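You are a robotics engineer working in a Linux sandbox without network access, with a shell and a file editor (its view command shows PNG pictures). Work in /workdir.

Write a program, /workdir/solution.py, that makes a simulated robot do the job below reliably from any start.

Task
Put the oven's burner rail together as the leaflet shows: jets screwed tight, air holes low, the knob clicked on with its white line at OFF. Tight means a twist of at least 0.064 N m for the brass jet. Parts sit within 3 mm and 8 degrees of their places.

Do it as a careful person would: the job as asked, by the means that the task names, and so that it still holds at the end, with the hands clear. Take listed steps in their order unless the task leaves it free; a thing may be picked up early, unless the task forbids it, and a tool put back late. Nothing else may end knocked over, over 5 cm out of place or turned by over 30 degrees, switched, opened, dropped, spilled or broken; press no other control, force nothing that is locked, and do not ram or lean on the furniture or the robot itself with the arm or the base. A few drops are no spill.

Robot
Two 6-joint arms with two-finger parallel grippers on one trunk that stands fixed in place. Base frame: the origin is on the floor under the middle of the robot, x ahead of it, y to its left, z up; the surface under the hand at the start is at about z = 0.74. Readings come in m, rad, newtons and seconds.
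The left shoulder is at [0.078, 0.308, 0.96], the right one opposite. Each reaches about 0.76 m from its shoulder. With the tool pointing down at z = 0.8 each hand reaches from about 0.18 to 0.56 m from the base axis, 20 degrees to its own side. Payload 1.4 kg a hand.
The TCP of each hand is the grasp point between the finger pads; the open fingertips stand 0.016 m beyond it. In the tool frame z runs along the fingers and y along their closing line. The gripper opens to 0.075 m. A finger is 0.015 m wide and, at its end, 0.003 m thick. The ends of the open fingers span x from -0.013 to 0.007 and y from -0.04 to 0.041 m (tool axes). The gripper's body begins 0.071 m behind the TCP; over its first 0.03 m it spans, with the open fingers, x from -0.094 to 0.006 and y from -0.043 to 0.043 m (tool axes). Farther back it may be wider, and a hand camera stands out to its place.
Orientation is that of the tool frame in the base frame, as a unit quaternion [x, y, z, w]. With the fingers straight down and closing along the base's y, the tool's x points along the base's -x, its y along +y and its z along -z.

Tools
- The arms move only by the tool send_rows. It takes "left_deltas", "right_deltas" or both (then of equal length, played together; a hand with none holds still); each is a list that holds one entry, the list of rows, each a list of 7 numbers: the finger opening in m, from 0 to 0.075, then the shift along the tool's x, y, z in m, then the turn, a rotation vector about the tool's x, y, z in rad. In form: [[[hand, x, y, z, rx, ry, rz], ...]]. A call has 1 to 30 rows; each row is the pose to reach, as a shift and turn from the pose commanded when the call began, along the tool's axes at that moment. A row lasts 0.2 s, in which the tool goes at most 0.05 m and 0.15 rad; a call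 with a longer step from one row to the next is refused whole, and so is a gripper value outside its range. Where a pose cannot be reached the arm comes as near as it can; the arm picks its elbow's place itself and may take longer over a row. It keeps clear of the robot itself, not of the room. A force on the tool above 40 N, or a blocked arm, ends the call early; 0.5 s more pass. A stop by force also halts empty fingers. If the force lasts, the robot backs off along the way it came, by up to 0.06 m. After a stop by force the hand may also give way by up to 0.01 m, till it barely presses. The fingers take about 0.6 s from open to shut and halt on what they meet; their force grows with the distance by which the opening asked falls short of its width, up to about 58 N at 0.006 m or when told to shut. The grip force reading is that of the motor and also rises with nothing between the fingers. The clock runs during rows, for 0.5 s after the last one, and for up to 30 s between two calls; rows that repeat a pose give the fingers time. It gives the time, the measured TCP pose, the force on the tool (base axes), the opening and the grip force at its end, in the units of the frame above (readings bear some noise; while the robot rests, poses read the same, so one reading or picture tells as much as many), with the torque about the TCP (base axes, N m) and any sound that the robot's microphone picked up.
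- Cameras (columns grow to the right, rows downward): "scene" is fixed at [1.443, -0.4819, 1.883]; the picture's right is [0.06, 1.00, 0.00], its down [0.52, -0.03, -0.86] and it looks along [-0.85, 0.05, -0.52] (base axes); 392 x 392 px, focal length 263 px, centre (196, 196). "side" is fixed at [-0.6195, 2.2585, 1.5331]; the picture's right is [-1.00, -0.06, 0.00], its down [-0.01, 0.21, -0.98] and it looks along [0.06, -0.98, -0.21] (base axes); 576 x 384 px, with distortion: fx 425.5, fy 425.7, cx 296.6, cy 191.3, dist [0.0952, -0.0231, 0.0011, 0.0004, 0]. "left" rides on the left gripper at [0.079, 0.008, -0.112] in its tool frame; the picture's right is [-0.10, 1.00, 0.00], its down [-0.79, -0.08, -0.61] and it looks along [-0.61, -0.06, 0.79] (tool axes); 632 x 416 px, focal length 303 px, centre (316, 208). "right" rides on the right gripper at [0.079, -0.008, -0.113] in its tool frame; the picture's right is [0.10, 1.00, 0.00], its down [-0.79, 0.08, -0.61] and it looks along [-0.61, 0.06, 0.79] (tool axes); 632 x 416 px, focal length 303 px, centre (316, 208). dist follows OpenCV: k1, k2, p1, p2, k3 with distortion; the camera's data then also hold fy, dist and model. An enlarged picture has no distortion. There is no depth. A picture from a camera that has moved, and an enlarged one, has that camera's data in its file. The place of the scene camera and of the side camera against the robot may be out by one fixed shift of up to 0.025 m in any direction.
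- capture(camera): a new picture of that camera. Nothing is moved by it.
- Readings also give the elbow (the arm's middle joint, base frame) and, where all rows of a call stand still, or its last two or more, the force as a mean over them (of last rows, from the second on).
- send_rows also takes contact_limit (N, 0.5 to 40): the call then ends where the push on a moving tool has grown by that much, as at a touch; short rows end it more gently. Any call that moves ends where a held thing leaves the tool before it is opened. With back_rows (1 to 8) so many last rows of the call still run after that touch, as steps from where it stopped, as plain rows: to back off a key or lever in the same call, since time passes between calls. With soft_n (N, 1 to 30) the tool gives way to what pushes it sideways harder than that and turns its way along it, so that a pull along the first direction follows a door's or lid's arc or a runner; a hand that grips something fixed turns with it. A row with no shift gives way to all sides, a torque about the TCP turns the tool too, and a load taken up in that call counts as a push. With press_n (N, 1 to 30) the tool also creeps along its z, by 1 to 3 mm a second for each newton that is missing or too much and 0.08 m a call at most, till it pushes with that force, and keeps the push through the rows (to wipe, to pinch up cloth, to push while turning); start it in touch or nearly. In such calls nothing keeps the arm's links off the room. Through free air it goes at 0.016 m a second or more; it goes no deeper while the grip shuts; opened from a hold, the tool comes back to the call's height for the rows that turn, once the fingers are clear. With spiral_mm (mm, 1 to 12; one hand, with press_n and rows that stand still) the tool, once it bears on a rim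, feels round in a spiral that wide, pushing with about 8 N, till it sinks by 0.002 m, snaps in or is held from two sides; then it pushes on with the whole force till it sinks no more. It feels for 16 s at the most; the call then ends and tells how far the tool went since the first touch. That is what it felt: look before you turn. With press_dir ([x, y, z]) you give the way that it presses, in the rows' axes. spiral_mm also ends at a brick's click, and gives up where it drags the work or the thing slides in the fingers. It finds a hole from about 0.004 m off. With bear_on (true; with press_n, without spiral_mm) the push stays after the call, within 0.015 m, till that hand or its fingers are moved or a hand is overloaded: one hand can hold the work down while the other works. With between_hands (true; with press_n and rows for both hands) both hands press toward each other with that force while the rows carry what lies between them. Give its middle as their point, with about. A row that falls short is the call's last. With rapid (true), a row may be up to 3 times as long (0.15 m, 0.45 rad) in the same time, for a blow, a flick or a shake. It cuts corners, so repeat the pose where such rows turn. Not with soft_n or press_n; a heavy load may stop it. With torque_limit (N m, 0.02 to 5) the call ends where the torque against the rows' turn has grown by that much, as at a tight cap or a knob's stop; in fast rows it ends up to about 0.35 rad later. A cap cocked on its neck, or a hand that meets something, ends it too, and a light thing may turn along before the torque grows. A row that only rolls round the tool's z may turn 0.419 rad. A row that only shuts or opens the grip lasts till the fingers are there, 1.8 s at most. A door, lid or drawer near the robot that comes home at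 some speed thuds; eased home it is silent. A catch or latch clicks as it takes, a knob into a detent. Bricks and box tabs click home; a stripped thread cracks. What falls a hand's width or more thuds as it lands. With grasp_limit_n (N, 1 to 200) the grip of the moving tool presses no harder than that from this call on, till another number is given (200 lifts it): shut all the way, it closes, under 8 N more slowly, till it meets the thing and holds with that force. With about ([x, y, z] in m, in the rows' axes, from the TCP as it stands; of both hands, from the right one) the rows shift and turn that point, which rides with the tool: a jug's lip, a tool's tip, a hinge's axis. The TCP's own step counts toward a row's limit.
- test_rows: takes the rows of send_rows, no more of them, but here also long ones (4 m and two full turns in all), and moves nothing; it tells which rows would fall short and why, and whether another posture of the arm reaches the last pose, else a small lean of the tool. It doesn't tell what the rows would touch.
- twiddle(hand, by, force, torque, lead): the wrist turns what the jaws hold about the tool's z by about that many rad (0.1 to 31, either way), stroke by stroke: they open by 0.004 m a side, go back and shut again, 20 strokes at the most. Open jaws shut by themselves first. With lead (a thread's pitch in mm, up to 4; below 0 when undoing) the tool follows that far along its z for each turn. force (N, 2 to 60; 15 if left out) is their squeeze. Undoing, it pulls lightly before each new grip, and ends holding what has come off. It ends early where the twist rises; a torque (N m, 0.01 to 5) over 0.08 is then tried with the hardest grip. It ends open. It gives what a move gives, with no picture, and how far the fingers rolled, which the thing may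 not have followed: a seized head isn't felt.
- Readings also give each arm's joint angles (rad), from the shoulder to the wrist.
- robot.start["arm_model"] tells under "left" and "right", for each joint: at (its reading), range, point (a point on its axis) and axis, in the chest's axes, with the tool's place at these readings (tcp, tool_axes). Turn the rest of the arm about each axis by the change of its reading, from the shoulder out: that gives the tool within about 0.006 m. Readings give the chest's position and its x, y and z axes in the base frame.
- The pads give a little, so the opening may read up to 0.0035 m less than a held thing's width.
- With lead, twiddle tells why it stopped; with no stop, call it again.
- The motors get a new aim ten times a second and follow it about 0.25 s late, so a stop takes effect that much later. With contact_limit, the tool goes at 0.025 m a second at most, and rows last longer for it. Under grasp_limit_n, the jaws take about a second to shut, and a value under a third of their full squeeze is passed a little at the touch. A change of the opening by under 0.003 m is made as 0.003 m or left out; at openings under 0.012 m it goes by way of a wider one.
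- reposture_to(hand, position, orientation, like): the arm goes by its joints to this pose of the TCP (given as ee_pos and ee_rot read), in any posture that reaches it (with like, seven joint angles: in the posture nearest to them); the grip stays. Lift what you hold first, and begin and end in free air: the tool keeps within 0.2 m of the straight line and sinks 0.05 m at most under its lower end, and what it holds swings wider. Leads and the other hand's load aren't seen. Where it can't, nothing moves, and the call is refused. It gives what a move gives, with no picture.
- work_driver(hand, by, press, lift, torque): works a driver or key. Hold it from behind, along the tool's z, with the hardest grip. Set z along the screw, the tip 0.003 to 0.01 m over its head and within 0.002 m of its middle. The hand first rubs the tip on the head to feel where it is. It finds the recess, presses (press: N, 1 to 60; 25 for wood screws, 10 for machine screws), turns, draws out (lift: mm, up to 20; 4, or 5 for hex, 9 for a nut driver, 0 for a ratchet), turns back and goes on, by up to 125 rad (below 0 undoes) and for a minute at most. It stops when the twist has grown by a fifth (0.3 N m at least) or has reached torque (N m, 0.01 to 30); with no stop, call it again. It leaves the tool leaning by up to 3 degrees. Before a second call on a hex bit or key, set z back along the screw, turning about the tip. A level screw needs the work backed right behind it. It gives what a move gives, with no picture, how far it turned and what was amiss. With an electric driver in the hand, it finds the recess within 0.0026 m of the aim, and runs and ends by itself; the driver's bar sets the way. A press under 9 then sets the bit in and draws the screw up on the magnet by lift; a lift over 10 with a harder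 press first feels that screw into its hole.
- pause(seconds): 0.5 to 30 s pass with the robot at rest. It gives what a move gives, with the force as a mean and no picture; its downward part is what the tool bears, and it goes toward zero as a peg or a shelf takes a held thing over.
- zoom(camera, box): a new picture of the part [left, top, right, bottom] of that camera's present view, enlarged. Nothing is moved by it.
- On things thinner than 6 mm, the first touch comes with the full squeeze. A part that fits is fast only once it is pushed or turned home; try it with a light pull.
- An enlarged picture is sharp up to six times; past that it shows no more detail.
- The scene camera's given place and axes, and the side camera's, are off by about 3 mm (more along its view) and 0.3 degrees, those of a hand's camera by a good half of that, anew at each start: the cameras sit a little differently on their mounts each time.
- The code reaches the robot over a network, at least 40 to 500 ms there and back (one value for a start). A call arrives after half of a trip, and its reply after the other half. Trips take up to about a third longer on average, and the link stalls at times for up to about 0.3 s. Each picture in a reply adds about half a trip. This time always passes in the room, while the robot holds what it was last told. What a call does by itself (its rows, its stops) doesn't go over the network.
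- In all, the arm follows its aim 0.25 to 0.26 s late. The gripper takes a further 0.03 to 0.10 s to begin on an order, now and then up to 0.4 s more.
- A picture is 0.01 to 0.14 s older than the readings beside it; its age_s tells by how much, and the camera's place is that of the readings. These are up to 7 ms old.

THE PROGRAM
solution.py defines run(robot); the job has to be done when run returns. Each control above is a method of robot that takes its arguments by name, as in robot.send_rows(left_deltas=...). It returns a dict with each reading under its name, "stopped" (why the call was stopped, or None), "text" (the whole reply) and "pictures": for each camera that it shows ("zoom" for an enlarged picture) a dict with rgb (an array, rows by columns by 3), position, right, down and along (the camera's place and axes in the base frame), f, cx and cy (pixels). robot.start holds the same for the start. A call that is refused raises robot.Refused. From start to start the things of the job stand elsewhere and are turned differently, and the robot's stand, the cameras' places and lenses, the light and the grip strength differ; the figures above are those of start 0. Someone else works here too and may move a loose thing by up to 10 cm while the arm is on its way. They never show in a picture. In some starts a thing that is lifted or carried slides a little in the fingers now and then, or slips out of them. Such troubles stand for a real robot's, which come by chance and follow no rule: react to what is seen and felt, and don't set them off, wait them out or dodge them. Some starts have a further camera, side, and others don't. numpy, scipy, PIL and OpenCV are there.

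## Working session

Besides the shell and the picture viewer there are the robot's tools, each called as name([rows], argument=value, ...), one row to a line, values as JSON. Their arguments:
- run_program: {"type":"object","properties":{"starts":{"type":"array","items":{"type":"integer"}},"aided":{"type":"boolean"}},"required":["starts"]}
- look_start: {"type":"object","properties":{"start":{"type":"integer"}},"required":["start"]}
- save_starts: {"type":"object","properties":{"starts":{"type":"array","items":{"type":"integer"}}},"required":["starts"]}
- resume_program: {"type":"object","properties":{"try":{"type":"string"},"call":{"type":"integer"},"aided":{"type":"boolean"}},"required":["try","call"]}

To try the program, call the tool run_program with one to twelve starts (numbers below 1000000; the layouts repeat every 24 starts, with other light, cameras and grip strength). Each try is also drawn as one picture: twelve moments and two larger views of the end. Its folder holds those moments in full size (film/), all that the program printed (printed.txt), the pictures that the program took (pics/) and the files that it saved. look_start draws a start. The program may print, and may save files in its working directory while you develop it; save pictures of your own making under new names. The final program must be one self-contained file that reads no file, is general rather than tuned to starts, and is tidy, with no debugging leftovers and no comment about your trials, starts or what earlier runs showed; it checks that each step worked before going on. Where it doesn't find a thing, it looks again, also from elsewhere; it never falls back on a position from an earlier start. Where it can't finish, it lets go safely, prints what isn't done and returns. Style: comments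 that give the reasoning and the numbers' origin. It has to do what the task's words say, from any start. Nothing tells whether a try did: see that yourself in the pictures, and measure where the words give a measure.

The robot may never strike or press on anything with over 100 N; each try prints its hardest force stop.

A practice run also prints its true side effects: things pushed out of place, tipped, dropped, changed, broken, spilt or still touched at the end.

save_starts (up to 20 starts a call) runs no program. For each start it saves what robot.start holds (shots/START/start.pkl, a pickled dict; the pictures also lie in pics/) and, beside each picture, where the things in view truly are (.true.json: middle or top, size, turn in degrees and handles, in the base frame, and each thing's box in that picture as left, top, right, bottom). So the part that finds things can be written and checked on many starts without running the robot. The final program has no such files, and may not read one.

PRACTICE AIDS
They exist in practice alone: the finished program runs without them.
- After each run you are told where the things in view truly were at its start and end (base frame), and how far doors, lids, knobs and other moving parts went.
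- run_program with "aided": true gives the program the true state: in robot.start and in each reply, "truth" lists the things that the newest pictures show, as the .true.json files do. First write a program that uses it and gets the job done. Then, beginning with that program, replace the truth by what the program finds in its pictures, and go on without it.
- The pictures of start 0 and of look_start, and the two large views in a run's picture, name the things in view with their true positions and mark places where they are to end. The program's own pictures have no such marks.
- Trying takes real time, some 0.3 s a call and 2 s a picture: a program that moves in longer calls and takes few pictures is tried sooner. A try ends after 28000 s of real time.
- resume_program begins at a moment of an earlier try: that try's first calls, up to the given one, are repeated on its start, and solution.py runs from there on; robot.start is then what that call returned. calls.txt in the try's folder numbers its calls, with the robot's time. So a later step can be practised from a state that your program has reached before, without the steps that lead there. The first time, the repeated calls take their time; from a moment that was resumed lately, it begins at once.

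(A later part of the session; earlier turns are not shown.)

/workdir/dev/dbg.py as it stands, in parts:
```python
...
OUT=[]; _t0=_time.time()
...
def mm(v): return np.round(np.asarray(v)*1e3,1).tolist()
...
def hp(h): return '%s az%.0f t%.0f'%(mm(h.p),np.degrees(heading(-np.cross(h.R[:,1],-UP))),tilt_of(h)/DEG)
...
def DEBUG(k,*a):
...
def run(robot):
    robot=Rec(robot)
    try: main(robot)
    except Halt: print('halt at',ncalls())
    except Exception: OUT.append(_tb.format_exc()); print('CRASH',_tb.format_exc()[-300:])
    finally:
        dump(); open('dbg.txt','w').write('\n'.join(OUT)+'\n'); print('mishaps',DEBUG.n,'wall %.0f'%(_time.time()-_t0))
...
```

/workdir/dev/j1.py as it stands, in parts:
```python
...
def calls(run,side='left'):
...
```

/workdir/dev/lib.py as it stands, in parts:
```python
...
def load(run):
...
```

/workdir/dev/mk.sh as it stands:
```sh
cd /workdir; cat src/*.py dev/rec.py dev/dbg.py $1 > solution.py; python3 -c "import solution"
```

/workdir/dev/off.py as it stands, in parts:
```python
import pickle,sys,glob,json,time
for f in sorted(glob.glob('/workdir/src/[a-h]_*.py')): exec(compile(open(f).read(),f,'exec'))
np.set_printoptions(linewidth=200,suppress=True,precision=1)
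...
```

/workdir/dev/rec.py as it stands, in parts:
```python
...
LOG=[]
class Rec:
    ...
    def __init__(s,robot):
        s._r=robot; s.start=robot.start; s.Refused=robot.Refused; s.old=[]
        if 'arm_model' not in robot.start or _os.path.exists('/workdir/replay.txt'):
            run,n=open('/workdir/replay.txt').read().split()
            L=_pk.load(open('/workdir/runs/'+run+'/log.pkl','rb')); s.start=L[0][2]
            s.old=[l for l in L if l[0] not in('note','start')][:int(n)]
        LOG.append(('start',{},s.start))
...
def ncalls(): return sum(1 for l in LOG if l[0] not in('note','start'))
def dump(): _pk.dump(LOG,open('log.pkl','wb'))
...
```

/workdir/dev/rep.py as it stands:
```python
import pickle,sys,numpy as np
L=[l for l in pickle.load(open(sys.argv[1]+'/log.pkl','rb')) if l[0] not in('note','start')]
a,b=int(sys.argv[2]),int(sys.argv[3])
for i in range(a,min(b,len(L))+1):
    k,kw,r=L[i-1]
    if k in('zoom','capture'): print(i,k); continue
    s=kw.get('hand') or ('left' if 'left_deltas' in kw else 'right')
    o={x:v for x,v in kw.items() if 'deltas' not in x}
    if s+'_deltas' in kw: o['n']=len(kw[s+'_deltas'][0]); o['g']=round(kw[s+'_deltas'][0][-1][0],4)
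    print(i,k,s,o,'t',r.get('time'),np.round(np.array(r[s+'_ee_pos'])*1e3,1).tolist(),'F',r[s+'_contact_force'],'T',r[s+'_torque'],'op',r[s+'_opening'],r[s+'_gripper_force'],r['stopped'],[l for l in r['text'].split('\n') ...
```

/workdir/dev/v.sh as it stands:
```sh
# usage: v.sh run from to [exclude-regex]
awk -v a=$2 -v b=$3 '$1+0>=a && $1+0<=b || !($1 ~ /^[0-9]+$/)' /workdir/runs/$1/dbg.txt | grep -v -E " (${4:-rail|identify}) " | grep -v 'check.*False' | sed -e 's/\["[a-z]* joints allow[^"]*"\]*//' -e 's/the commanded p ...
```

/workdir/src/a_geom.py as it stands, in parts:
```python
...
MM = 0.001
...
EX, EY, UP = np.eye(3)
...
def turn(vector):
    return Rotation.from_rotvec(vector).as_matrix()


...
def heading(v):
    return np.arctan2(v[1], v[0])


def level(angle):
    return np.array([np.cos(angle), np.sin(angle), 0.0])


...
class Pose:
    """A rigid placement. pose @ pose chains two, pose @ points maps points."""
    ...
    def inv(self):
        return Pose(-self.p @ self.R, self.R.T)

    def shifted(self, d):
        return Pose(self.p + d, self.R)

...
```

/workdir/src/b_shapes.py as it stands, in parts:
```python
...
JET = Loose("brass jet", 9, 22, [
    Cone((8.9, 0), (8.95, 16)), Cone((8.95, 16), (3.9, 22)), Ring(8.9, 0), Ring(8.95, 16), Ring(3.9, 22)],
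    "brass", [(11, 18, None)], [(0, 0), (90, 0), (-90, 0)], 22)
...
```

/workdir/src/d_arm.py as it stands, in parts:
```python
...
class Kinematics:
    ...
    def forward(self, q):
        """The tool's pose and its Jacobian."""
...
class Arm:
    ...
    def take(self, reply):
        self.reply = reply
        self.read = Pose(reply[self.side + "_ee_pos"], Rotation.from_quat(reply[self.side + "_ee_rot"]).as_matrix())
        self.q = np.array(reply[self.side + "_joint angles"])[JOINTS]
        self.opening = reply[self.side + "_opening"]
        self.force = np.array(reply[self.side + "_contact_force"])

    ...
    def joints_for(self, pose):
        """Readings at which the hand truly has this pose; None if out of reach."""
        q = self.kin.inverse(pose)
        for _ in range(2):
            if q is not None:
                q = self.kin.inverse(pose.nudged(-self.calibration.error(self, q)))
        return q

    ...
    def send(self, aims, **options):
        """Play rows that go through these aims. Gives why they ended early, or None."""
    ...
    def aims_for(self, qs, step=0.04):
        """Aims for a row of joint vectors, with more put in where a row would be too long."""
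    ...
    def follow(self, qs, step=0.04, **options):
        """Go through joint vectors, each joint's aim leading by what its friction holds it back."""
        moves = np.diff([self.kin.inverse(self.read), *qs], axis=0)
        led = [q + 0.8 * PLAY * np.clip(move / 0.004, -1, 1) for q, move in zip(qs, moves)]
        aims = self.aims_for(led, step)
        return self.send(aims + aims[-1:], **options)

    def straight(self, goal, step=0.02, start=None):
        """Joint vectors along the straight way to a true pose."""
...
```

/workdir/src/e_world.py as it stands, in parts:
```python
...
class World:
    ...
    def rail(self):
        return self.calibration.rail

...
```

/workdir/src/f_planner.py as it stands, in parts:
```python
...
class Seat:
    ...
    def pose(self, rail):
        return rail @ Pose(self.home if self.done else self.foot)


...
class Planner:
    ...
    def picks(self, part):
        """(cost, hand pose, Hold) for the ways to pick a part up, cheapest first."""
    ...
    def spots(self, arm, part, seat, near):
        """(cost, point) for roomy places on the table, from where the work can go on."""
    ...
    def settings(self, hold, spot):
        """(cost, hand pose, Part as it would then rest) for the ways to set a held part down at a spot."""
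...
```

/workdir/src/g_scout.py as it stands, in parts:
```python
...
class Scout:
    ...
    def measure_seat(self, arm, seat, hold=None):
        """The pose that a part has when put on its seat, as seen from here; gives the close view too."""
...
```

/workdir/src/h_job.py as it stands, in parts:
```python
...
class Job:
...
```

View /tmp/m1.png

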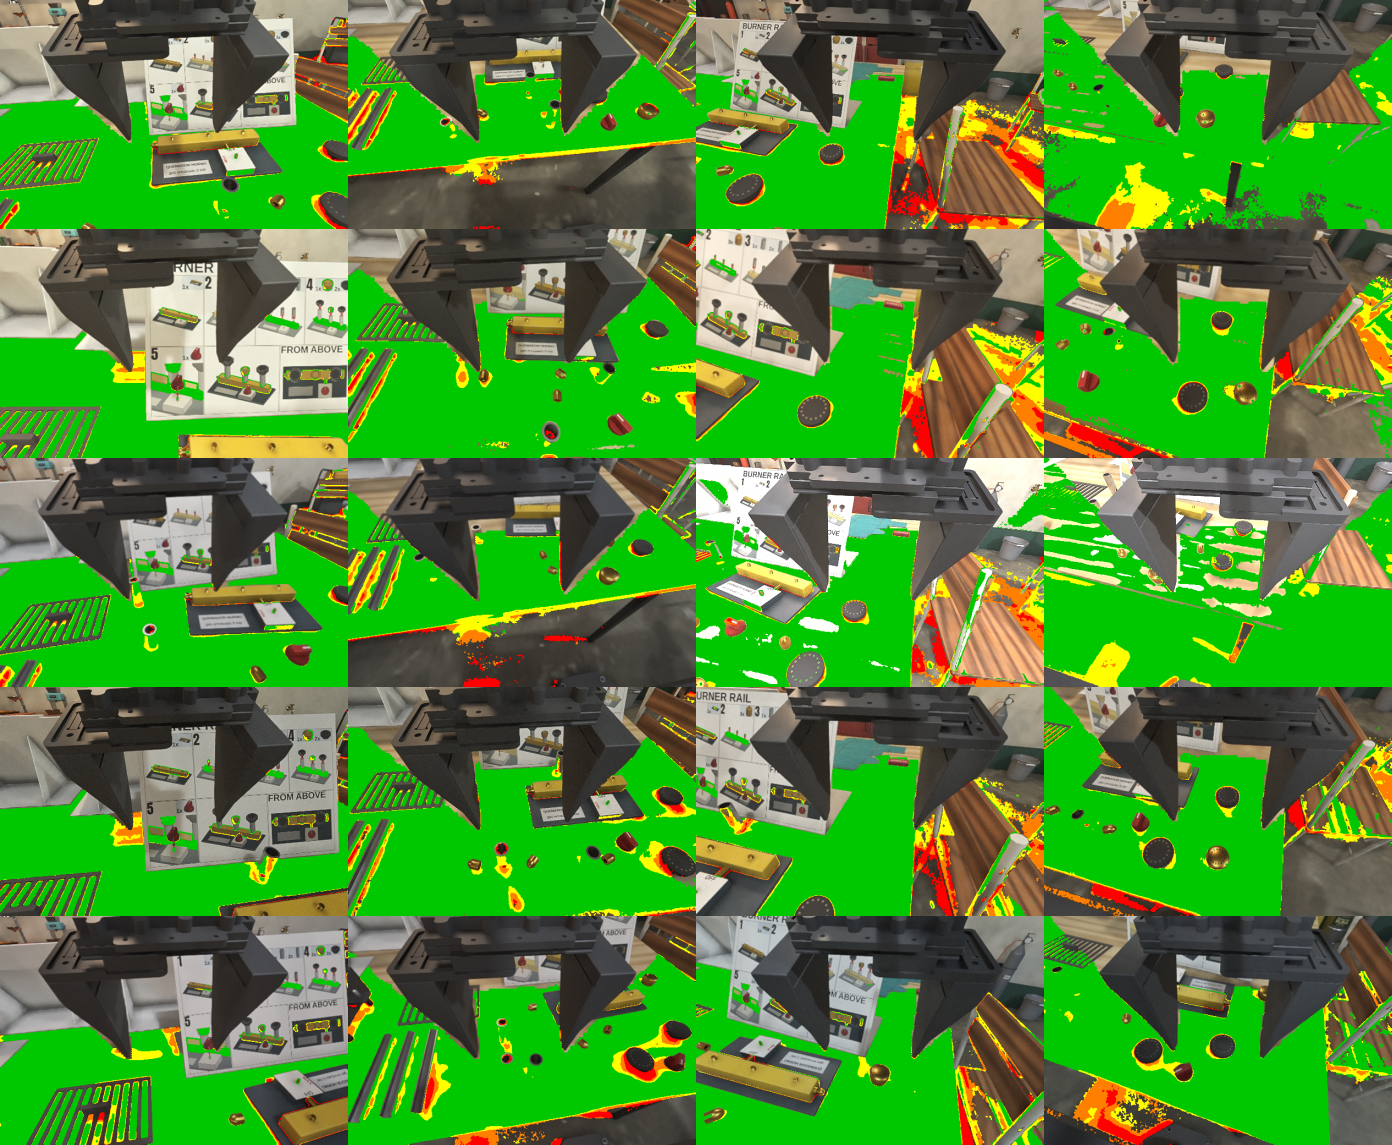

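```bash
cd /workdir; cat > dev/re.py <<'E'
# offline replay: exec after setting RUN, N; leaves job
import pickle,sys,glob,json,time
for f in sorted(glob.glob('/workdir/src/[a-h]_*.py'))+['/workdir/dev/rec.py','/workdir/dev/dbg.py']: exec(compile(open(f).read(),f,'exec'))
class End(BaseException): pass
class Play:
    class Refused(Exception): pass
    def __init__(s,run,n):
        L=pickle.load(open('/workdir/runs/'+run+'/log.pkl','rb')); s.start=L[0][2]; s.old=[l for l in L if l[0] not in('note','start')][:n]; LOG.append(L[0])
    def __getattr__(s,n):
        def g(**kw):
            if not s.old: raise End()
            l=s.old.pop(0); assert l[0]==n,(ncalls(),l[0],n); LOG.append(l); return l[2]
        return g
def replay(run,n):
    job=Job(Play(run,n))
    try: job.run()
    except (End,Halt): pass
    return job
E
mv dev/re.py dev/replay.py; tail -12 runs/021_start55/dbg.txt | cut -c1-200; cat > /tmp/a.py <<'E'
exec(open('/workdir/dev/replay.py').read())
t=time.time(); job=replay('021_start55',10000); print(time.time()-t,ncalls()); print('\n'.join(OUT[-3:]))
W,P=job.world,job.planner
for p in W.parts: print(p.shape.name,mm(p.mid),np.round(p.pose.R[:,2],2),p.seat and p.seat.name)
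part=[p for p in W.parts if p.shape is JET and not p.seat][0]
for c,h,hold in P.picks(part): print(round(c,2),hold.arm.side,hp(h))
pickle.dump(([(p.shape.name,p.pose.p,p.pose.R) for p in W.parts]),open('/tmp/parts.pkl','wb'))
for c,h,hold in P.picks(part):
    W.parts.remove(part)
    print(hp(h),[(round(c,1),mm(s)[:2],len(P.settings(hold,s))) for c,s in P.spots(hold.arm,part,job.seats[2],part.mid)][:4])
    W.parts.append(part)
E
timeout 550 python3 /tmp/a.py
```

```text
329 919s stroke0 [0.0,0.1,-0.9] [-0.1,0.1,-0.1] F[-2.0,0.2,1.0] T[-0.01,-0.02,-0.02] op17.3  ["left joints allow a turn about the tool's z of: [0.349,-1.222]",'stops so far: 1,the hardest at 40 N']
330 925s stroke1 [-4.3,3.6,-1.9] [1.0,0.9,1.1] F[-14.2,-1.7,-0.3] T[0.09,-0.04,0.17] op17.3 (None,) ["left joints allow a turn about the tool's z of: [1.222,-0.349]",'stops so far: 1,the hardest at 40
334 937s stroke0 [0.3,0.1,-2.7] [-0.1,0.0,0.1] F[-3.6,0.4,-0.4] T[0.01,-0.05,0.0] op17.4  ["left joints allow a turn about the tool's z of: [0.349,-1.222]",'stops so far: 1,the hardest at 40 N']
335 943s stroke1 [-1.2,1.0,-3.7] [0.4,0.9,1.2] F[-12.8,-1.7,0.7] T[0.03,0.01,0.17] op17.4 (None,) ["left joints allow a turn about the tool's z of: [1.222,-0.175]",'stops so far: 1,the hardest at 40 N
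339 955s stroke0 [2.1,0.8,6.6] [0.2,-0.5,0.2] F[0.3,-0.9,0.4] T[0.05,0.04,0.03] op16.8  ["left joints allow a turn about the tool's z of: [0.349,-1.222]",'stops so far: 1,the hardest at 40 N']
340 962s stroke1 [5.6,-4.0,9.7] [-0.3,-2.0,10.9] F[0.6,-0.1,0.2] T[-0.02,0.02,-0.03] op0.0 ('stopped in row 13 (left hand): the held thing left the tool; the commanded pose is now the measured one',) 
344 965s rail 0.87 n341
344 965s standing middle jet 0.76 [0.0,-0.6,-3.6] [-0.5,-0.7,-0.0] true[655.0,266.0,789.0] y13 t0
344 965s mishap no hand can get at the brass jet
345 969s mishap no hand can get at the brass jet
346 971s mishap no hand can get at the brass jet
347 972s mishap no hand can get at the brass jet
79.2122220993042 347
345 969s mishap no hand can get at the brass jet
346 971s mishap no hand can get at the brass jet
347 972s mishap no hand can get at the brass jet
long mixer tube [401.8, 240.4, 778.6] [-0. -0.  1.] None
long mixer tube [504.5, 279.9, 777.8] [ 0. -0.  1.] None
gas knob [390.2, 100.4, 754.1] [-0.  0.  1.] None
small burner head [412.1, -7.6, 753.8] [ 0. -0.  1.] None
large burner head [477.6, 98.5, 753.5] [-0.  0.  1.] None
large burner head [599.3, -15.9, 753.5] [0. 0. 1.] None
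short mixer tube [396.5, 472.7, 764.3] [ 0. -0.  1.] None
brass jet [659.6, 355.1, 789.0] [0. 0. 1.] first jet
brass jet [511.9, 178.0, 746.2] [ 0.5 -0.9  0. ] None
brass jet [659.3, 270.1, 792.5] [0. 0. 1.] middle jet
```

```bash
cd /workdir; sh dev/v.sh 021_start55 40 160 'rail|identify|vote' | cut -c1-150; cat dev/e11.py
```

```text
40 92s at [2.0,2.2,1.4] [0.3,-0.6,0.2] F[0.1,0.2,-0.5] T[0.02,0.0,0.02] op17.0  
43 95s check brje 0.79 n87 [400.5,565.6,752.7] el90 (True,) true[403.0,559.0,751.0] y134 t0
43 95s plan left brje [396.7,561.9,762.4] az45 t35 w18
47 107s check brje 0.76 n122 [405.5,565.7,752.9] el90 (True,) true[403.0,559.0,751.0] y134 t0
48 112s at [0.4,0.4,0.9] [0.3,-0.2,0.2] F[-0.4,-0.1,0.8] T[0.0,0.05,-0.01] op36.0  
49 114s grip 17.0 35.0
54 123s hold 0.79 change [0.2,0.3,-0.2] [0.5,-1.2,-0.4] at [8.8,0.3,20.2]
54 123s at [-3.1,1.3,23.4] [-0.6,-0.8,-0.0] F[-7.7,-1.2,-1.1] T[-0.03,-0.04,-0.01] op17.0  
57 128s hold 0.82 change [0.1,-0.0,-0.4] [0.3,-1.1,-0.2] at [8.9,0.3,19.8]
57 128s at [-0.5,1.1,10.2] [-0.4,-0.9,-0.1] F[2.9,-0.1,-1.0] T[0.0,0.0,0.05] op17.0  
58 134s at [1.3,-0.1,13.6] [0.1,-0.3,-0.2] F[-2.1,-0.1,-1.1] T[0.0,-0.03,-0.02] op17.0  
59 137s at [0.9,0.4,11.6] [-0.1,-0.3,-0.1] F[7.2,0.4,-0.1] T[0.01,0.06,0.01] op17.0  
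60 141s at [-1.8,-0.4,5.1] [-0.1,0.1,-0.1] F[-3.1,-0.2,-1.4] T[0.01,-0.08,-0.03] op17.0  
61 145s at [-0.7,0.1,0.4] [-0.2,0.3,-0.0] F[5.8,0.8,-0.2] T[0.01,0.05,-0.01] op17.0  
63 145s hold 0.82 change [-0.2,-0.0,0.2] [0.1,-1.5,-0.1] at [8.7,0.3,20.0]
63 145s seated first jet [-0.4,-0.0,0.9]
67 150s standing first jet 0.78 [-0.2,0.1,0.6] [-0.1,-0.8,0.0] true[656.0,351.0,793.0] y88 t0
67 150s strokes left [656.2,352.0,801.7] az40 t35 .. [655.6,358.1,801.7] az-30 t35
76 166s errors [[-1.3,2.3,0.2],[-0.6,-2.1,-1.1],[-1.3,0.6,-0.5]]
78 174s stroke0 [-0.2,-0.3,0.8] [-0.1,0.1,-0.1] F[-1.9,-0.1,1.0] T[-0.06,-0.08,0.02] op17.3  
79 179s stroke1 [0.0,-1.9,-0.4] [-0.2,0.4,0.5] F[-12.9,-3.5,0.2] T[0.01,0.05,0.09] op17.1 (None,) 
83 191s stroke0 [1.7,0.6,2.1] [0.2,-0.1,0.2] F[-2.5,0.0,-1.0] T[0.0,-0.11,-0.01] op17.3  
84 195s stroke1 [1.5,-2.9,1.2] [-0.1,-0.6,0.2] F[-12.4,-3.1,0.5] T[-0.03,-0.03,0.12] op17.3 (None,) 
88 207s stroke0 [1.6,-0.0,6.6] [0.1,-0.6,0.2] F[-0.5,-0.2,0.1] T[-0.06,-0.02,-0.03] op17.0  
89 212s stroke1 [1.7,-2.9,4.7] [-0.4,-0.3,0.1] F[-13.0,-3.9,1.5] T[0.02,-0.03,0.1] op17.0 (None,) 
93 223s stroke0 [-0.5,-0.9,-3.4] [-0.3,0.3,-0.3] F[4.8,-0.5,0.1] T[-0.03,0.03,0.03] op17.3  
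94 229s stroke1 [-0.8,-1.8,-4.6] [0.4,-0.0,0.2] F[-11.1,-3.1,-0.4] T[0.0,0.04,0.1] op17.3 (None,) 
98 241s stroke0 [-0.3,-0.7,-1.7] [-0.0,0.0,-0.2] F[5.5,-0.7,-0.6] T[-0.03,0.03,-0.01] op17.3  
99 246s stroke1 [-0.6,-1.9,-2.9] [0.2,-0.1,0.4] F[-12.5,-2.8,1.8] T[0.03,-0.02,0.12] op17.3 (None,) 
103 257s stroke0 [-0.5,0.6,0.2] [-0.2,-0.1,-0.0] F[-2.1,0.9,0.1] T[0.01,-0.04,0.01] op17.4  
104 261s stroke1 [-0.6,-2.0,-1.1] [-0.0,0.1,0.6] F[-12.7,-3.3,0.3] T[0.02,0.02,0.06] op17.4 (None,) 
108 273s stroke0 [0.1,0.1,0.0] [0.0,-0.0,0.2] F[-3.2,0.3,0.0] T[0.01,-0.08,0.02] op17.4  
109 277s stroke1 [0.3,-2.3,-1.0] [0.3,0.1,0.3] F[-12.4,-3.3,-0.7] T[0.0,0.0,0.11] op17.4 (None,) 
113 289s stroke0 [0.8,-0.4,2.0] [0.2,-0.1,-0.0] F[-1.9,0.4,0.6] T[-0.02,-0.1,0.0] op17.0  
114 293s stroke1 [0.6,-2.3,0.8] [0.1,-0.2,0.5] F[-13.3,-3.4,-0.4] T[-0.02,0.05,0.07] op17.0 (None,) 
118 304s stroke0 [1.0,0.4,5.5] [-0.1,-0.5,-0.0] F[-0.5,-0.1,0.6] T[-0.01,0.0,0.03] op17.0  
119 309s stroke1 [1.9,-3.0,4.0] [-0.2,-0.2,0.4] F[-14.1,-2.9,1.4] T[0.01,-0.02,0.1] op16.6 (None,) 
123 320s stroke0 [-0.6,-0.6,-3.9] [0.1,0.4,-0.0] F[-1.5,-0.7,1.1] T[0.01,-0.02,-0.01] op17.4  
124 325s stroke1 [-1.0,-2.0,-5.0] [0.2,0.3,0.8] F[-13.7,-4.0,-0.2] T[-0.02,0.0,0.13] op17.4 (None,) 
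128 337s stroke0 [0.2,-0.0,-0.4] [0.0,-0.0,0.1] F[-2.8,0.8,-0.6] T[-0.05,-0.12,0.0] op17.3  
129 342s stroke1 [-0.1,-2.3,-1.4] [0.1,-0.2,0.4] F[-11.8,-2.7,0.0] T[0.01,0.02,0.11] op17.3 (None,) 
133 353s stroke0 [0.0,-0.0,-0.9] [-0.1,0.1,0.0] F[-3.6,-0.8,-0.3] T[-0.01,-0.1,-0.04] op17.1  
134 358s stroke1 [-0.2,-2.1,-1.9] [0.2,0.1,0.5] F[-12.8,-2.9,-0.6] T[0.02,-0.02,0.1] op17.1 (None,) 
138 369s stroke0 [0.5,-0.0,5.0] [0.1,-0.4,0.2] F[-6.1,0.5,0.2] T[0.02,-0.07,-0.01] op17.0  
139 374s stroke1 [1.2,-2.9,3.5] [-0.2,-0.2,0.4] F[-10.8,-3.5,0.4] T[0.02,-0.02,0.08] op16.6 (None,) 
143 386s stroke0 [0.5,0.4,0.6] [0.2,-0.1,-0.0] F[-7.9,0.2,0.0] T[0.05,-0.05,-0.03] op17.3  
144 390s stroke1 [0.4,-2.3,-0.8] [0.1,-0.2,0.5] F[-12.1,-3.7,0.4] T[-0.06,0.0,0.11] op17.3 (None,) 
148 402s stroke0 [-0.8,-0.9,-2.5] [-0.1,0.2,0.2] F[-8.7,0.1,-0.4] T[0.02,-0.09,-0.01] op17.3  
149 406s stroke1 [-0.8,-1.6,-3.5] [0.3,0.4,0.7] F[-13.4,-3.7,0.2] T[0.0,0.04,0.09] op17.3 (None,) 
153 418s stroke0 [-0.5,-0.3,-1.8] [0.1,0.4,0.1] F[-9.3,0.0,0.2] T[0.02,-0.1,-0.04] op17.1  
154 423s stroke1 [-1.9,-1.3,-2.3] [0.1,0.5,0.6] F[-13.6,-3.8,0.1] T[-0.01,-0.02,0.11] op17.4 (None,) 
158 435s stroke0 [-0.6,-1.2,-2.6] [-0.3,0.0,-0.2] F[10.7,0.6,-0.2] T[-0.08,0.11,0.01] op17.4  
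159 438s stroke1 [-1.7,-7.2,-3.2] [-0.4,0.4,40.0] F[-2.3,-1.0,0.5] T[0.0,-0.12,-0.11] op17.1 ('stopped in row 7 (left hand): the torque grew by the am
def main(robot):
    cal=Calibration(); L=Arm(robot,'left',cal); Rr=Arm(robot,'right',cal)
    Rr.follow([Rr.joints_for(Pose([.27,-.42,.96],pointing(0,0)))])
    rng=np.random.default_rng(1); K=L.kin
    near,far=np.array([6,17,14,10,10,8])*1e-3,np.array([6,24,18,16,12,10])*1e-3
    S={'A':np.repeat([2.4,-2.4,2.2,-2.0,1.8,-1.6,1.4,-1.2],2),'B':np.repeat([1.9,-1.9,1.8,-1.65,1.5,-1.35,1.2,-1.05],2),
       'C':np.linspace(4,1.4,14)*(-1)**np.arange(14),'D':np.linspace(3,1.2,14)*(-1)**np.arange(14),'E':np.linspace(4,1.4,8)*(-1)**np.arange(8)}
    for p,az,t,w in(([.35,.42,.88],0,0,0),([.52,.42,.88],0.2,.45,.6),([.64,.5,.87],.3,.7,1)):
        P=Pose(p,pointing(az,t)); L.follow([L.joints_for(P.shifted(UP*.02))]); OUT.append('posture %s q %s'%(p,L.q.round(2).tolist()))
        play=(near+w*(far-near))*(1,1,-1,1,1,1)
        for name,s in S.items():
            E=[];T=[]
            for k in range(5):
                g=P.shifted(rng.normal(size=3)*.002); q=K.inverse(g); t0=L.reply['time']
                q1=K.inverse(g.shifted(np.array([rng.normal()*.5,rng.normal()*.5,(-1)**k])*.015))
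                L.send([K.forward(q1)[0]]*2+[K.forward(x)[0] for x in [(q+q1)/2,q]+[q+play*a for a in s]+[q]],rapid=True)
                E.append(np.r_[L.read.p-g.p,K.inverse(L.read)-q]); T.append(L.reply['time']-t0)
            OUT.append(' %s t%.1f mean %s sd %s'%(name,np.mean(T),mm(np.mean(E,0)),mm(np.std(E,0,ddof=1))))
```

```bash
cd /workdir; ls runs/021_start55; cat runs/021_start55/printed.txt; sh dev/v.sh 021_start55 159 345 'rail|identify|vote|stroke0|hold|check' | cut -c1-130 | grep -v '^[0-9]* [0-9]*s at' | sed -e 's/\[-*[0-9.]*,-*[0-9.]*,-*[0-9.]*\] F/F/'; grep -l twiddle dev/*.py; grep -h -A3 twiddle dev/e*.py | head -30
```

```text
calls.txt
dbg.txt
film
film.png
log.pkl
pics
printed.txt
solution.py
halt at 347
mishaps 7 wall 1471
159 438s stroke1 [-1.7,-7.2,-3.2] F[-2.3,-1.0,0.5] T[0.0,-0.12,-0.11] op17.1 ('stopped in row 7 (left hand): the t
163 441s standing first jet 0.79 [-0.9,-0.1,-2.6] [0.2,-1.6,-0.0] true[656.0,351.0,789.0] y89 t0
163 441s plan left brje [445.5,404.8,758.1] az59 t-0 w18
169 464s grip 17.3 34.0
170 466s set [457.6,399.9,759.5] az15 t0 el-0
177 482s plan left brje [457.6,394.0,759.9] az14 t40 w18
183 511s grip 17.0 35.8
184 513s set [442.9,349.3,762.7] az75 t-32 el90
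191 531s plan left brje [439.5,344.6,761.3] az-0 t35 w18
197 552s grip 16.6 35.1
209 577s seated middle jet [1.7,0.2,4.5]
209 577s mishap the middle jet didn't go on
222 606s seated middle jet [2.5,0.7,5.7]
222 606s mishap the middle jet didn't go on
234 632s seated middle jet [-0.1,-0.2,0.6]
238 637s standing middle jet 0.75 [0.5,-0.8,-0.2] [-0.4,-0.8,-0.0] true[655.0,266.0,793.0] y31 t0
238 637s strokes left [654.9,267.2,801.7] az39 t35 .. [655.2,274.4,801.7] az-45 t35
247 653s errors [[0.3,-2.0,-2.1],[-0.5,-1.9,-0.8],[0.2,-1.2,0.0]]
250 668s stroke1 [-1.0,1.9,-2.9] F[-9.4,-0.9,-2.4] T[0.08,0.05,0.1] op17.3 (None,) 
255 686s stroke1 [11.3,-0.3,8.2] F[-11.7,-1.4,0.0] T[0.07,-0.04,0.05] op0.0 (None,) 
260 703s stroke1 [-0.8,1.7,-1.1] F[-13.7,-1.0,0.0] T[0.0,0.05,0.08] op17.3 (None,) 
265 720s stroke1 [-2.2,3.3,-0.6] F[-14.9,-0.1,0.6] T[0.0,0.05,0.1] op17.3 (None,) 
270 737s stroke1 [-1.1,2.2,-1.0] F[-14.5,-1.1,0.5] T[-0.01,0.05,0.1] op17.1 (None,) 
275 754s stroke1 [-0.6,1.8,4.2] F[-13.2,-1.4,0.1] T[0.0,-0.01,0.1] op17.3 (None,) 
280 770s stroke1 [-0.9,2.0,3.9] F[-14.6,-0.6,0.3] T[0.04,-0.01,0.13] op17.3 (None,) 
285 788s stroke1 [-1.9,2.6,1.6] F[-14.5,-1.2,0.4] T[-0.04,0.04,0.08] op17.0 (None,) 
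290 806s stroke1 [-1.3,2.3,-3.8] F[-14.6,-2.2,-0.8] T[0.05,0.04,0.09] op17.3 (None,) 
295 823s stroke1 [-0.2,0.9,7.2] F[-9.1,-1.3,1.9] T[-0.02,0.06,0.11] op17.0 (None,) 
300 839s stroke1 [-0.0,0.8,4.2] F[-13.9,-0.7,1.1] T[0.01,0.01,0.11] op17.0 (None,) 
302 843s mishap stopped in row 4 (left hand): the force on the tool passed its limit at 40 N (the readings are from after the stop
303 844s strokes left [655.3,266.8,801.7] az39 t35 .. [655.6,273.9,801.7] az-45 t35
312 858s errors [[0.2,-0.5,0.4],[-0.9,-1.6,-0.7],[-1.4,-0.5,-1.4]]
315 873s stroke1 [-4.1,3.5,-5.9] F[-13.9,-1.4,-0.4] T[0.02,0.0,0.13] op17.3 (None,) ,'stops so far: 1,the hardest at
320 890s stroke1 [-1.6,1.1,0.4] F[-13.6,-0.9,0.2] T[0.07,0.04,0.08] op17.3 (None,) ,'stops so far: 1,the hardest at 
325 908s stroke1 [-1.8,1.5,-4.1] F[-10.5,-1.5,1.4] T[0.04,0.03,0.17] op17.3 (None,) ,'stops so far: 1,the hardest at
330 925s stroke1 [-4.3,3.6,-1.9] F[-14.2,-1.7,-0.3] T[0.09,-0.04,0.17] op17.3 (None,) ,'stops so far: 1,the hardest 
335 943s stroke1 [-1.2,1.0,-3.7] F[-12.8,-1.7,0.7] T[0.03,0.01,0.17] op17.4 (None,) ,'stops so far: 1,the hardest at
340 962s stroke1 [5.6,-4.0,9.7] F[0.6,-0.1,0.2] T[-0.02,0.02,-0.03] op0.0 ('stopped in row 13 (left hand): the he
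344 965s standing middle jet 0.76 [0.0,-0.6,-3.6] [-0.5,-0.7,-0.0] true[655.0,266.0,789.0] y13 t0
344 965s mishap no hand can get at the brass jet
345 969s mishap no hand can get at the brass jet
dev/e5.py
dev/e6.py
        r=robot.twiddle(hand='left',by=6.3,force=15,torque=0.08,lead=1.25); L.take(r); print([l for l in r['text'].split('\n') if not l.startswith(('left_','right_','chest'))],show(L.pose.minus(z0)))
        L.look(stud+UP*.015,.03)
--
        r=robot.twiddle(hand='left',by=6.3,force=15,torque=0.08,lead=1.25); L.take(r); print([l for l in r['text'].split('\n') if not l.startswith(('left_','right_','chest'))],show(L.pose.minus(z0)))
        L.look(stud+UP*.015,.03)
```

```bash
cd /workdir; cat >> dev/dbg.py <<'E'
class Live(BaseException): pass
def upto(robot):
    """replays the job as far as the log goes and hands it over"""
    job=Job(robot); real=robot._r
    class Trap:
        def __getattr__(s,n):
            def g(**kw): raise Live()
            return g
    robot._r=Trap()
    try: job.run()
    except Live: pass
    robot._r=real; OUT.clear(); return job
E
cat > dev/e12.py <<'E'
def main(robot):
    job=upto(robot); hold=job.hold; arm=hold.arm; seat=job.seats[0]; S=job.scout
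    near,far=np.array([6,17,14,10,10,8])*1e-3,np.array([6,24,18,16,12,10])*1e-3
    play=far*(1,1,-1,1,1,1)
    spin=Pose(R=job.world.rail.R.T@arm.pose.R@hold.pose.R); spin=Pose(R=turn(UP*heading(spin.R[:,0])))
    def settle(goal):
        qs=arm.straight(goal,.02); q=arm.joints_for(goal.shifted(UP*.004+level(heading(goal.p-arm.kin.base))*.0015))
        arm.send(arm.aims_for(qs[:-1]+[q]+[q+play*a for a in np.repeat([2.4,-2.4,2.2,-2.0,1.8,-1.6,1.4,-1.2],2)]+[q]))
    for k,off in enumerate([(0,0),(2,0),(0,2),(-2,-1),(1,-3),(3,2)]):
        target,_=S.measure_seat(arm,seat,hold); hand=target@spin@hold.pose.inv()
        goal=hand.shifted(UP*(seat.guide+.005)+np.r_[off,0]*MM)
        settle(goal); DEBUG('at',arm,hand)
        d=(arm.aim.R.T@-UP).tolist()
        try:
            r=robot.send_rows(left_deltas=[[[0,0,0,0,0,0,0]]*30],press_n=6,press_dir=d,spiral_mm=4)
        except robot.Refused as e: OUT.append('refused %s'%e); break
        arm.take(r); DEBUG('at',arm,hand); OUT.append(str(r['stopped']))
        before=arm.read
        r=robot.send_rows(left_deltas=[[[0,0,0,0,0,0,0]]*2]); arm.take(r); DEBUG('at',arm,hand)
        target,_=S.measure_seat(arm,seat,hold); DEBUG('seated',seat,(arm.pose@hold.pose).p-target.p)
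        # find the commanded pose: unknown, so reset it with a stop
        arm.aim=arm.read
        arm.follow(arm.straight(arm.pose.shifted(UP*.02),.01)); DEBUG('at',arm,hand)
        settle(hand.shifted(UP*.015)); DEBUG('at',arm,hand.shifted(UP*.015))
        OUT.append('')
E
sh dev/mk.sh dev/e12.py; echo "021_start55 57" > replay.txt
```

```text
(no output)
```

resume_program(try="021_start55", call=57, aided=true)

```text
start 55: the program ran to its end; ended at 195 s after 11 calls; force stops 0; side effects: ob jet0 is still touched; picture: runs/024_start55/film.png
truly, at the start (base frame, m): burner rail middle [0.625, 0.267, 0.763], turned -91.0 degrees; long mixer tube middle [0.501, 0.278, 0.777], turned 152.0 degrees; large burner head middle [0.594, -0.018, 0.753], turned 87.0 degrees; short mixer tube middle [0.396, 0.47, 0.765], turned -46.0 degrees; small burner head middle [0.407, -0.011, 0.753], turned 119.0 degrees; long mixer tube middle [0.399, 0.24, 0.777], turned 11.0 degrees; large burner head middle [0.474, 0.097, 0.753], turned 18.0 degrees; brass jet middle [0.49, 0.497, 0.749], turned -119.0 degrees; brass jet middle [0.444, 0.401, 0.749], turned -122.0 degrees; brass jet middle [0.503, 0.18, 0.749], turned -59.0 degrees; gas knob middle [0.385, 0.099, 0.753], turned -92.0 degrees
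truly, at the end (base frame, m): burner rail middle [0.625, 0.267, 0.763], turned -91.0 degrees; long mixer tube middle [0.501, 0.278, 0.777], turned 152.0 degrees; large burner head middle [0.594, -0.018, 0.753], turned 87.0 degrees; short mixer tube middle [0.396, 0.47, 0.765], turned -46.0 degrees; small burner head middle [0.407, -0.011, 0.753], turned 119.0 degrees; long mixer tube middle [0.399, 0.24, 0.777], turned 11.0 degrees; large burner head middle [0.474, 0.097, 0.753], turned 18.0 degrees; brass jet middle [0.669, 0.349, 0.789], turned 89.0 degrees; leaflet middle [0.812, 0.198, 0.873], turned -92.0 degrees; coal grate middle [0.661, 0.655, 0.751], turned -90.0 degrees; grill bar middle [0.467, 0.656, 0.75], turned -91.0 degrees; leaflet middle [1.031, 0.49, 0.873], turned 90.0 degrees; grill bar middle [0.465, 0.705, 0.75], turned -90.0 degrees
--- live from call 57
CRASH ~~~~~~^^^^^^
  File "solution.py", line 1639, in settle
    qs=arm.straight(goal,.02); q=arm.joints_for(goal.shifted(UP*.004+level(heading(goal.p-arm.kin.base))*.0015))
  File "solution.py", line 730, in straight
    raise Mishap("the way is out of reach")
<run_path>.Mishap: the way is out of reach

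mishaps 0 wall 263
```

```bash
cd /workdir; cut -c1-600 runs/024_start55/dbg.txt | head -12; python3 dev/rep.py runs/024_start55 56 70 | cut -c1-400
```

```text
59 128s hold 0.80 change [0.1,-0.0,0.1] [-0.1,1.0,0.1] at [9.0,0.3,19.9]
59 128s rail 0.83 n392
60 162s at [0.6,-0.4,14.0] [0.0,0.1,-0.2] F[-0.3,0.0,-1.7] T[0.01,0.01,0.03] op17.0  ["left joints allow a turn about the tool's z of: [1.92,-2.094]"]
61 183s at [11.4,-1.7,-5.0] [0.7,-8.1,-0.5] F[-2.5,0.1,9.0] T[-0.04,0.12,-0.1] op17.0  ["left joints allow a turn about the tool's z of: [1.92,-2.094]",'the left tool went since the first touch: [-0.0023,-0.0005,-0.0005]']
None
62 184s at [11.5,-1.8,-5.0] [0.5,-8.1,-0.6] F[-2.0,0.5,8.0] T[-0.05,0.17,-0.09] op17.0  ["left joints allow a turn about the tool's z of: [1.92,-2.094]"]
64 184s hold 0.49 change [-1.1,-0.2,4.3] [0.6,-25.6,-0.2] at [7.9,0.1,24.2]
64 184s rail 0.80 n406
64 184s seated first jet [19.2,-0.3,-5.3]
65 189s at [11.0,-2.2,-2.0] [0.5,-7.5,-0.5] F[-4.8,-0.9,0.5] T[0.01,-0.13,-0.08] op17.0  ["left joints allow a turn about the tool's z of: [1.92,-2.094]"]
66 194s at [11.0,-1.7,-18.1] [0.0,-1.1,0.1] F[9.0,0.5,1.4] T[-0.01,-0.05,0.01] op17.0  ["left joints allow a turn about the tool's z of: [1.92,-2.094]"]

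56 capture
57 zoom
58 capture
59 zoom
60 send_rows left {'n': 21, 'g': 0.0} t 161.7 [656.1, 351.1, 817.0] F [-0.3, 0.0, -1.7] T [0.01, 0.01, 0.03] op 0.017 35.0 None ["left joints allow a turn about the tool's z of: [1.92, -2.094]"]
61 send_rows left {'press_n': 6, 'press_dir': [0.5503258116098004, -0.01329340117924483, 0.8348441690286291], 'spiral_mm': 4, 'n': 30, 'g': 0} t 183.2 [666.8, 349.8, 797.7] F [-2.5, 0.1, 9.0] T [-0.04, 0.12, -0.1] op 0.017 35.3 None ["left joints allow a turn about the tool's z of: [1.92, -2.094]", 'the left tool went since the first touch: [-0.0023, -0.0005, -0.0005]']
62 send_rows left {'n': 2, 'g': 0} t 184.5 [666.9, 349.7, 797.7] F [-2.0, 0.5, 8.0] T [-0.05, 0.17, -0.09] op 0.017 34.7 None ["left joints allow a turn about the tool's z of: [1.92, -2.094]"]
63 capture
64 zoom
65 send_rows left {'n': 4, 'g': 0.0} t 188.7 [665.3, 349.1, 799.6] F [-4.8, -0.9, 0.5] T [0.01, -0.13, -0.08] op 0.017 34.4 None ["left joints allow a turn about the tool's z of: [1.92, -2.094]"]
66 send_rows left {'n': 22, 'g': 0.0} t 193.9 [666.4, 349.6, 799.8] F [9.0, 0.5, 1.4] T [-0.01, -0.05, 0.01] op 0.017 34.7 None ["left joints allow a turn about the tool's z of: [1.92, -2.094]"]
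67 capture
68 zoom
```

```bash
cd /workdir; rm -f replay.txt; grep -E '^( A|posture)' runs/023_start55/dbg.txt runs/023_start62/dbg.txt runs/022_start55/dbg.txt | cut -c1-190; cat dev/j1.py; grep -l reposture dev/*.py; python3 - <<'E'
import pickle,glob
for s in range(8):
    d=pickle.load(open(f'/workdir/shots/{s}/start.pkl','rb')); print(d['left_ee_pos'],d['left_ee_rot'],d['left_contact_force'],d['right_ee_pos'],d['right_ee_rot'])
E
```

```text
runs/023_start55/dbg.txt:posture [0.35, 0.42, 0.88] q [-0.34, 0.37, 1.73, 1.06, 1.57, -0.33]
runs/023_start55/dbg.txt: A t5.1 mean [-1.6, -0.3, -2.3, -0.7, 3.7, 5.6, -2.2, 0.4, 0.5] sd [0.3, 0.3, 0.3, 1.0, 1.3, 2.3, 2.0, 1.6, 1.9]
runs/023_start55/dbg.txt:posture [0.52, 0.42, 0.88] q [-0.26, 0.57, 1.43, 0.69, 1.55, -0.05]
runs/023_start55/dbg.txt: A t5.1 mean [-1.5, 0.6, -3.0, -2.2, 4.3, 3.7, -0.8, -0.4, -0.2] sd [0.7, 0.5, 0.9, 1.9, 1.9, 3.0, 3.4, 2.2, 1.5]
runs/023_start55/dbg.txt:posture [0.64, 0.5, 0.87] q [-0.34, 0.98, 0.83, 0.62, 1.55, -0.03]
runs/023_start55/dbg.txt: A t5.1 mean [-1.8, -0.2, -2.7, -1.1, -0.8, 9.3, -1.8, -1.4, -0.1] sd [1.6, 0.9, 3.1, 1.2, 4.5, 9.8, 2.8, 2.1, 1.8]
runs/023_start62/dbg.txt:posture [0.35, 0.42, 0.88] q [-0.35, 0.37, 1.73, 1.06, 1.58, -0.34]
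runs/023_start62/dbg.txt: A t4.8 mean [-0.4, 0.2, -0.6, -1.8, 2.5, -0.5, 1.2, -1.8, -1.4] sd [0.4, 0.6, 0.5, 0.9, 1.7, 3.5, 2.6, 1.4, 1.5]
runs/023_start62/dbg.txt:posture [0.52, 0.42, 0.88] q [-0.26, 0.57, 1.43, 0.69, 1.54, -0.06]
runs/023_start62/dbg.txt: A t4.8 mean [-2.6, 0.1, -2.8, -1.5, -1.1, 11.7, -4.0, 0.1, -0.3] sd [0.8, 0.5, 1.0, 1.3, 2.9, 4.7, 3.0, 1.8, 1.3]
runs/023_start62/dbg.txt:posture [0.64, 0.5, 0.87] q [-0.34, 0.98, 0.85, 0.61, 1.55, -0.02]
runs/023_start62/dbg.txt: A t4.8 mean [-1.8, -0.2, -4.8, -0.3, 3.3, 8.7, -3.1, 1.6, 1.6] sd [0.9, 0.5, 2.3, 1.0, 6.4, 6.9, 3.4, 2.0, 1.0]
runs/022_start55/dbg.txt:posture [0.33, 0.42, 0.89] q [-0.36, 0.28, 1.79, 1.07, 1.57, -0.35]
runs/022_start55/dbg.txt:posture [0.52, 0.42, 0.89] q [-0.26, 0.56, 1.4, 0.73, 1.54, -0.06]
runs/022_start55/dbg.txt:posture [0.63, 0.5, 0.88] q [-0.35, 0.91, 0.93, 0.6, 1.54, -0.04]
exec(open('/workdir/dev/off.py').read())
def calls(run,side='left'):
    L=[l for l in pickle.load(open(run+'/log.pkl','rb')) if l[0]!='note']; st=L[0][2]; K=Kinematics(st,side)
    rd=lambda r: Pose(r[side+'_ee_pos'],Rotation.from_quat(r[side+'_ee_rot']).as_matrix())
    C=rd(st); last=st
    for i,(k,kw,r) in enumerate(L):
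        if k=='send_rows' and side+'_deltas' in kw:
            rows=np.array(kw[side+'_deltas'][0]); P=[C@Pose(x[1:4],turn(x[4:])) for x in rows]
            yield i,K,[K.inverse(p) for p in [C]+P],K.inverse(rd(last)),K.inverse(rd(r)),rd(r),P[-1],r,last,kw
            C=rd(r) if r['stopped'] else P[-1]
        if r and 'time' in r: last=r
if __name__=='__main__':
  for i,K,Q,q0,q1,R,C,r,last,kw in calls(sys.argv[1]):
    if int(sys.argv[2])<=i<=int(sys.argv[3]) and len(Q)>2:
        d=np.diff(Q,axis=0)[:,1]; sh=(np.abs(d)>.03).sum()>4 and (d>.03).sum()>2 and (d<-.03).sum()>2
        print(i,'S' if sh else 'F',len(Q)-1,'dt %.1f'%(r['time']-last['time']),'r%.2f'%np.linalg.norm((R.p-K.base)[:2]),'before',np.round((q0-Q[-1])*1e3).astype(int),'after',np.round((q1-Q[-1])*1e3).astype(int),(R.p-C.p)*1e3)
[0.2879, 0.4268, 0.9642] [-0.005, 1.0, 0.001, 0.0] [0.3, 0.3, 0.8] [0.3486, -0.1868, 0.9651] [-0.004, 1.0, -0.004, 0.002]
[0.3292, 0.2206, 0.9638] [0.002, 1.0, 0.003, 0.0] [0.0, -0.9, -1.1] [0.3176, -0.0947, 0.965] [-0.007, 1.0, 0.006, -0.003]
[0.2852, 0.2761, 0.9655] [0.003, 1.0, 0.005, 0.001] [-0.1, -0.1, -0.1] [0.268, -0.0351, 0.9664] [-0.006, 1.0, 0.004, -0.003]
[0.2869, 0.1701, 1.0273] [0.004, 1.0, -0.004, -0.002] [0.8, -0.4, -0.1] [0.3082, -0.1254, 0.9647] [-0.006, 1.0, 0.001, 0.001]
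[0.3222, 0.2283, 0.9644] [0.004, 1.0, -0.002, 0.001] [0.1, -0.1, -0.1] [0.2677, -0.0295, 0.9655] [-0.007, 1.0, 0.003, -0.004]
[0.297, 0.1518, 0.964] [0.003, 1.0, -0.004, -0.003] [0.0, 0.3, -0.7] [0.3135, -0.1066, 0.9652] [-0.007, 1.0, 0.006, -0.003]
[0.2652, 0.4569, 1.0068] [-0.005, 1.0, 0.004, -0.004] [-0.2, 0.3, -0.2] [0.3116, -0.1321, 0.9706] [-0.003, 1.0, 0.003, 0.014]
[0.3047, 0.2523, 0.9651] [0.003, 1.0, 0.003, -0.001] [0.3, 1.6, 0.3] [0.2689, -0.0242, 0.993] [-0.009, 1.0, 0.003, -0.004]
```

```bash
cd /workdir; cat > dev/j2.py <<'E'
exec(open('/workdir/dev/j1.py').read().split("if __name__")[0])
np.set_printoptions(precision=2)
for run in sys.argv[1:]:
    T=[];E=[];Qs=[]
    for i,K,Q,q0,q1,R,C,r,last,kw in calls('runs/'+run):
        if Q[-1] is None or q1 is None or r['stopped']: continue
        J=K.forward(q1)[1]; T.append(J.T@np.r_[r['left_contact_force'],r['left_torque']]); E.append(Q[-1]-q1); Qs.append(q1)
    T,E,Qs=map(np.array,(T,E,Qs)); print(run,len(T))
    for j in range(6):
        A=np.c_[E[:,j],np.ones(len(E))]; c=np.linalg.lstsq(A,T[:,j],rcond=None)[0]; print('  j',j,'K %.1f  zero at %.1f mrad'%(c[0],-c[1]/c[0]*1e3),'res %.3f of %.3f'%(np.std(T[:,j]-A@c),np.std(T[:,j])),'range',np.percentile(E[:,j],[2,98])*1e3)
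E
python3 dev/j2.py 021_start55 023_start55 023_start62 022_start55
```

```text
021_start55 254
  j 0 K -34.7  zero at -3.7 mrad res 0.584 of 0.645 range [-28.45   8.26]
  j 1 K -0.6  zero at 1209.8 mrad res 1.011 of 1.011 range [-74.35  42.98]
  j 2 K -0.8  zero at 1254.8 mrad res 1.521 of 1.521 range [-59.23 149.7 ]
  j 3 K 3.2  zero at -280.4 mrad res 1.367 of 1.372 range [-99.77  51.03]
  j 4 K 4.0  zero at -14.6 mrad res 0.198 of 0.214 range [-56.69  18.23]
  j 5 K -3.5  zero at -18.3 mrad res 0.241 of 0.258 range [-64.79  23.4 ]
023_start55 78
  j 0 K -17.0  zero at 3.7 mrad res 0.271 of 0.273 range [-3.81  3.85]
  j 1 K 26.7  zero at -10.2 mrad res 0.527 of 0.553 range [-10.81  17.7 ]
  j 2 K -28.2  zero at -2.5 mrad res 0.967 of 0.991 range [-27.7    5.77]
  j 3 K -7.5  zero at 2.9 mrad res 0.783 of 0.784 range [-11.53  10.86]
  j 4 K -8.6  zero at -3.4 mrad res 0.106 of 0.109 range [-10.28   3.12]
  j 5 K -3.4  zero at -0.2 mrad res 0.039 of 0.040 range [-3.43  5.59]
023_start62 78
  j 0 K -35.2  zero at 1.1 mrad res 0.255 of 0.261 range [-2.83  3.35]
  j 1 K 27.2  zero at -9.5 mrad res 0.539 of 0.570 range [-11.46  16.23]
  j 2 K -41.3  zero at -2.7 mrad res 0.910 of 0.967 range [-23.62  10.2 ]
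  j 3 K -13.5  zero at 2.9 mrad res 0.736 of 0.738 range [-9.38  7.93]
  j 4 K -2.9  zero at 0.3 mrad res 0.102 of 0.102 range [-4.32  3.96]
  j 5 K -4.1  zero at 1.5 mrad res 0.040 of 0.042 range [-3.7   5.37]
022_start55 66
  j 0 K -27.9  zero at 2.1 mrad res 0.208 of 0.252 range [-11.45   9.29]
  j 1 K -14.0  zero at -2.6 mrad res 0.897 of 0.932 range [-33.72  30.05]
  j 2 K -75.2  zero at 1.6 mrad res 0.837 of 1.374 range [-28.42  21.62]
  j 3 K 18.0  zero at -12.7 mrad res 0.956 of 0.993 range [-34.24  20.6 ]
  j 4 K -0.3  zero at 4.4 mrad res 0.100 of 0.100 range [-12.27   9.92]
  j 5 K -4.8  zero at -1.1 mrad res 0.044 of 0.066 range [-21.52  13.44]
```

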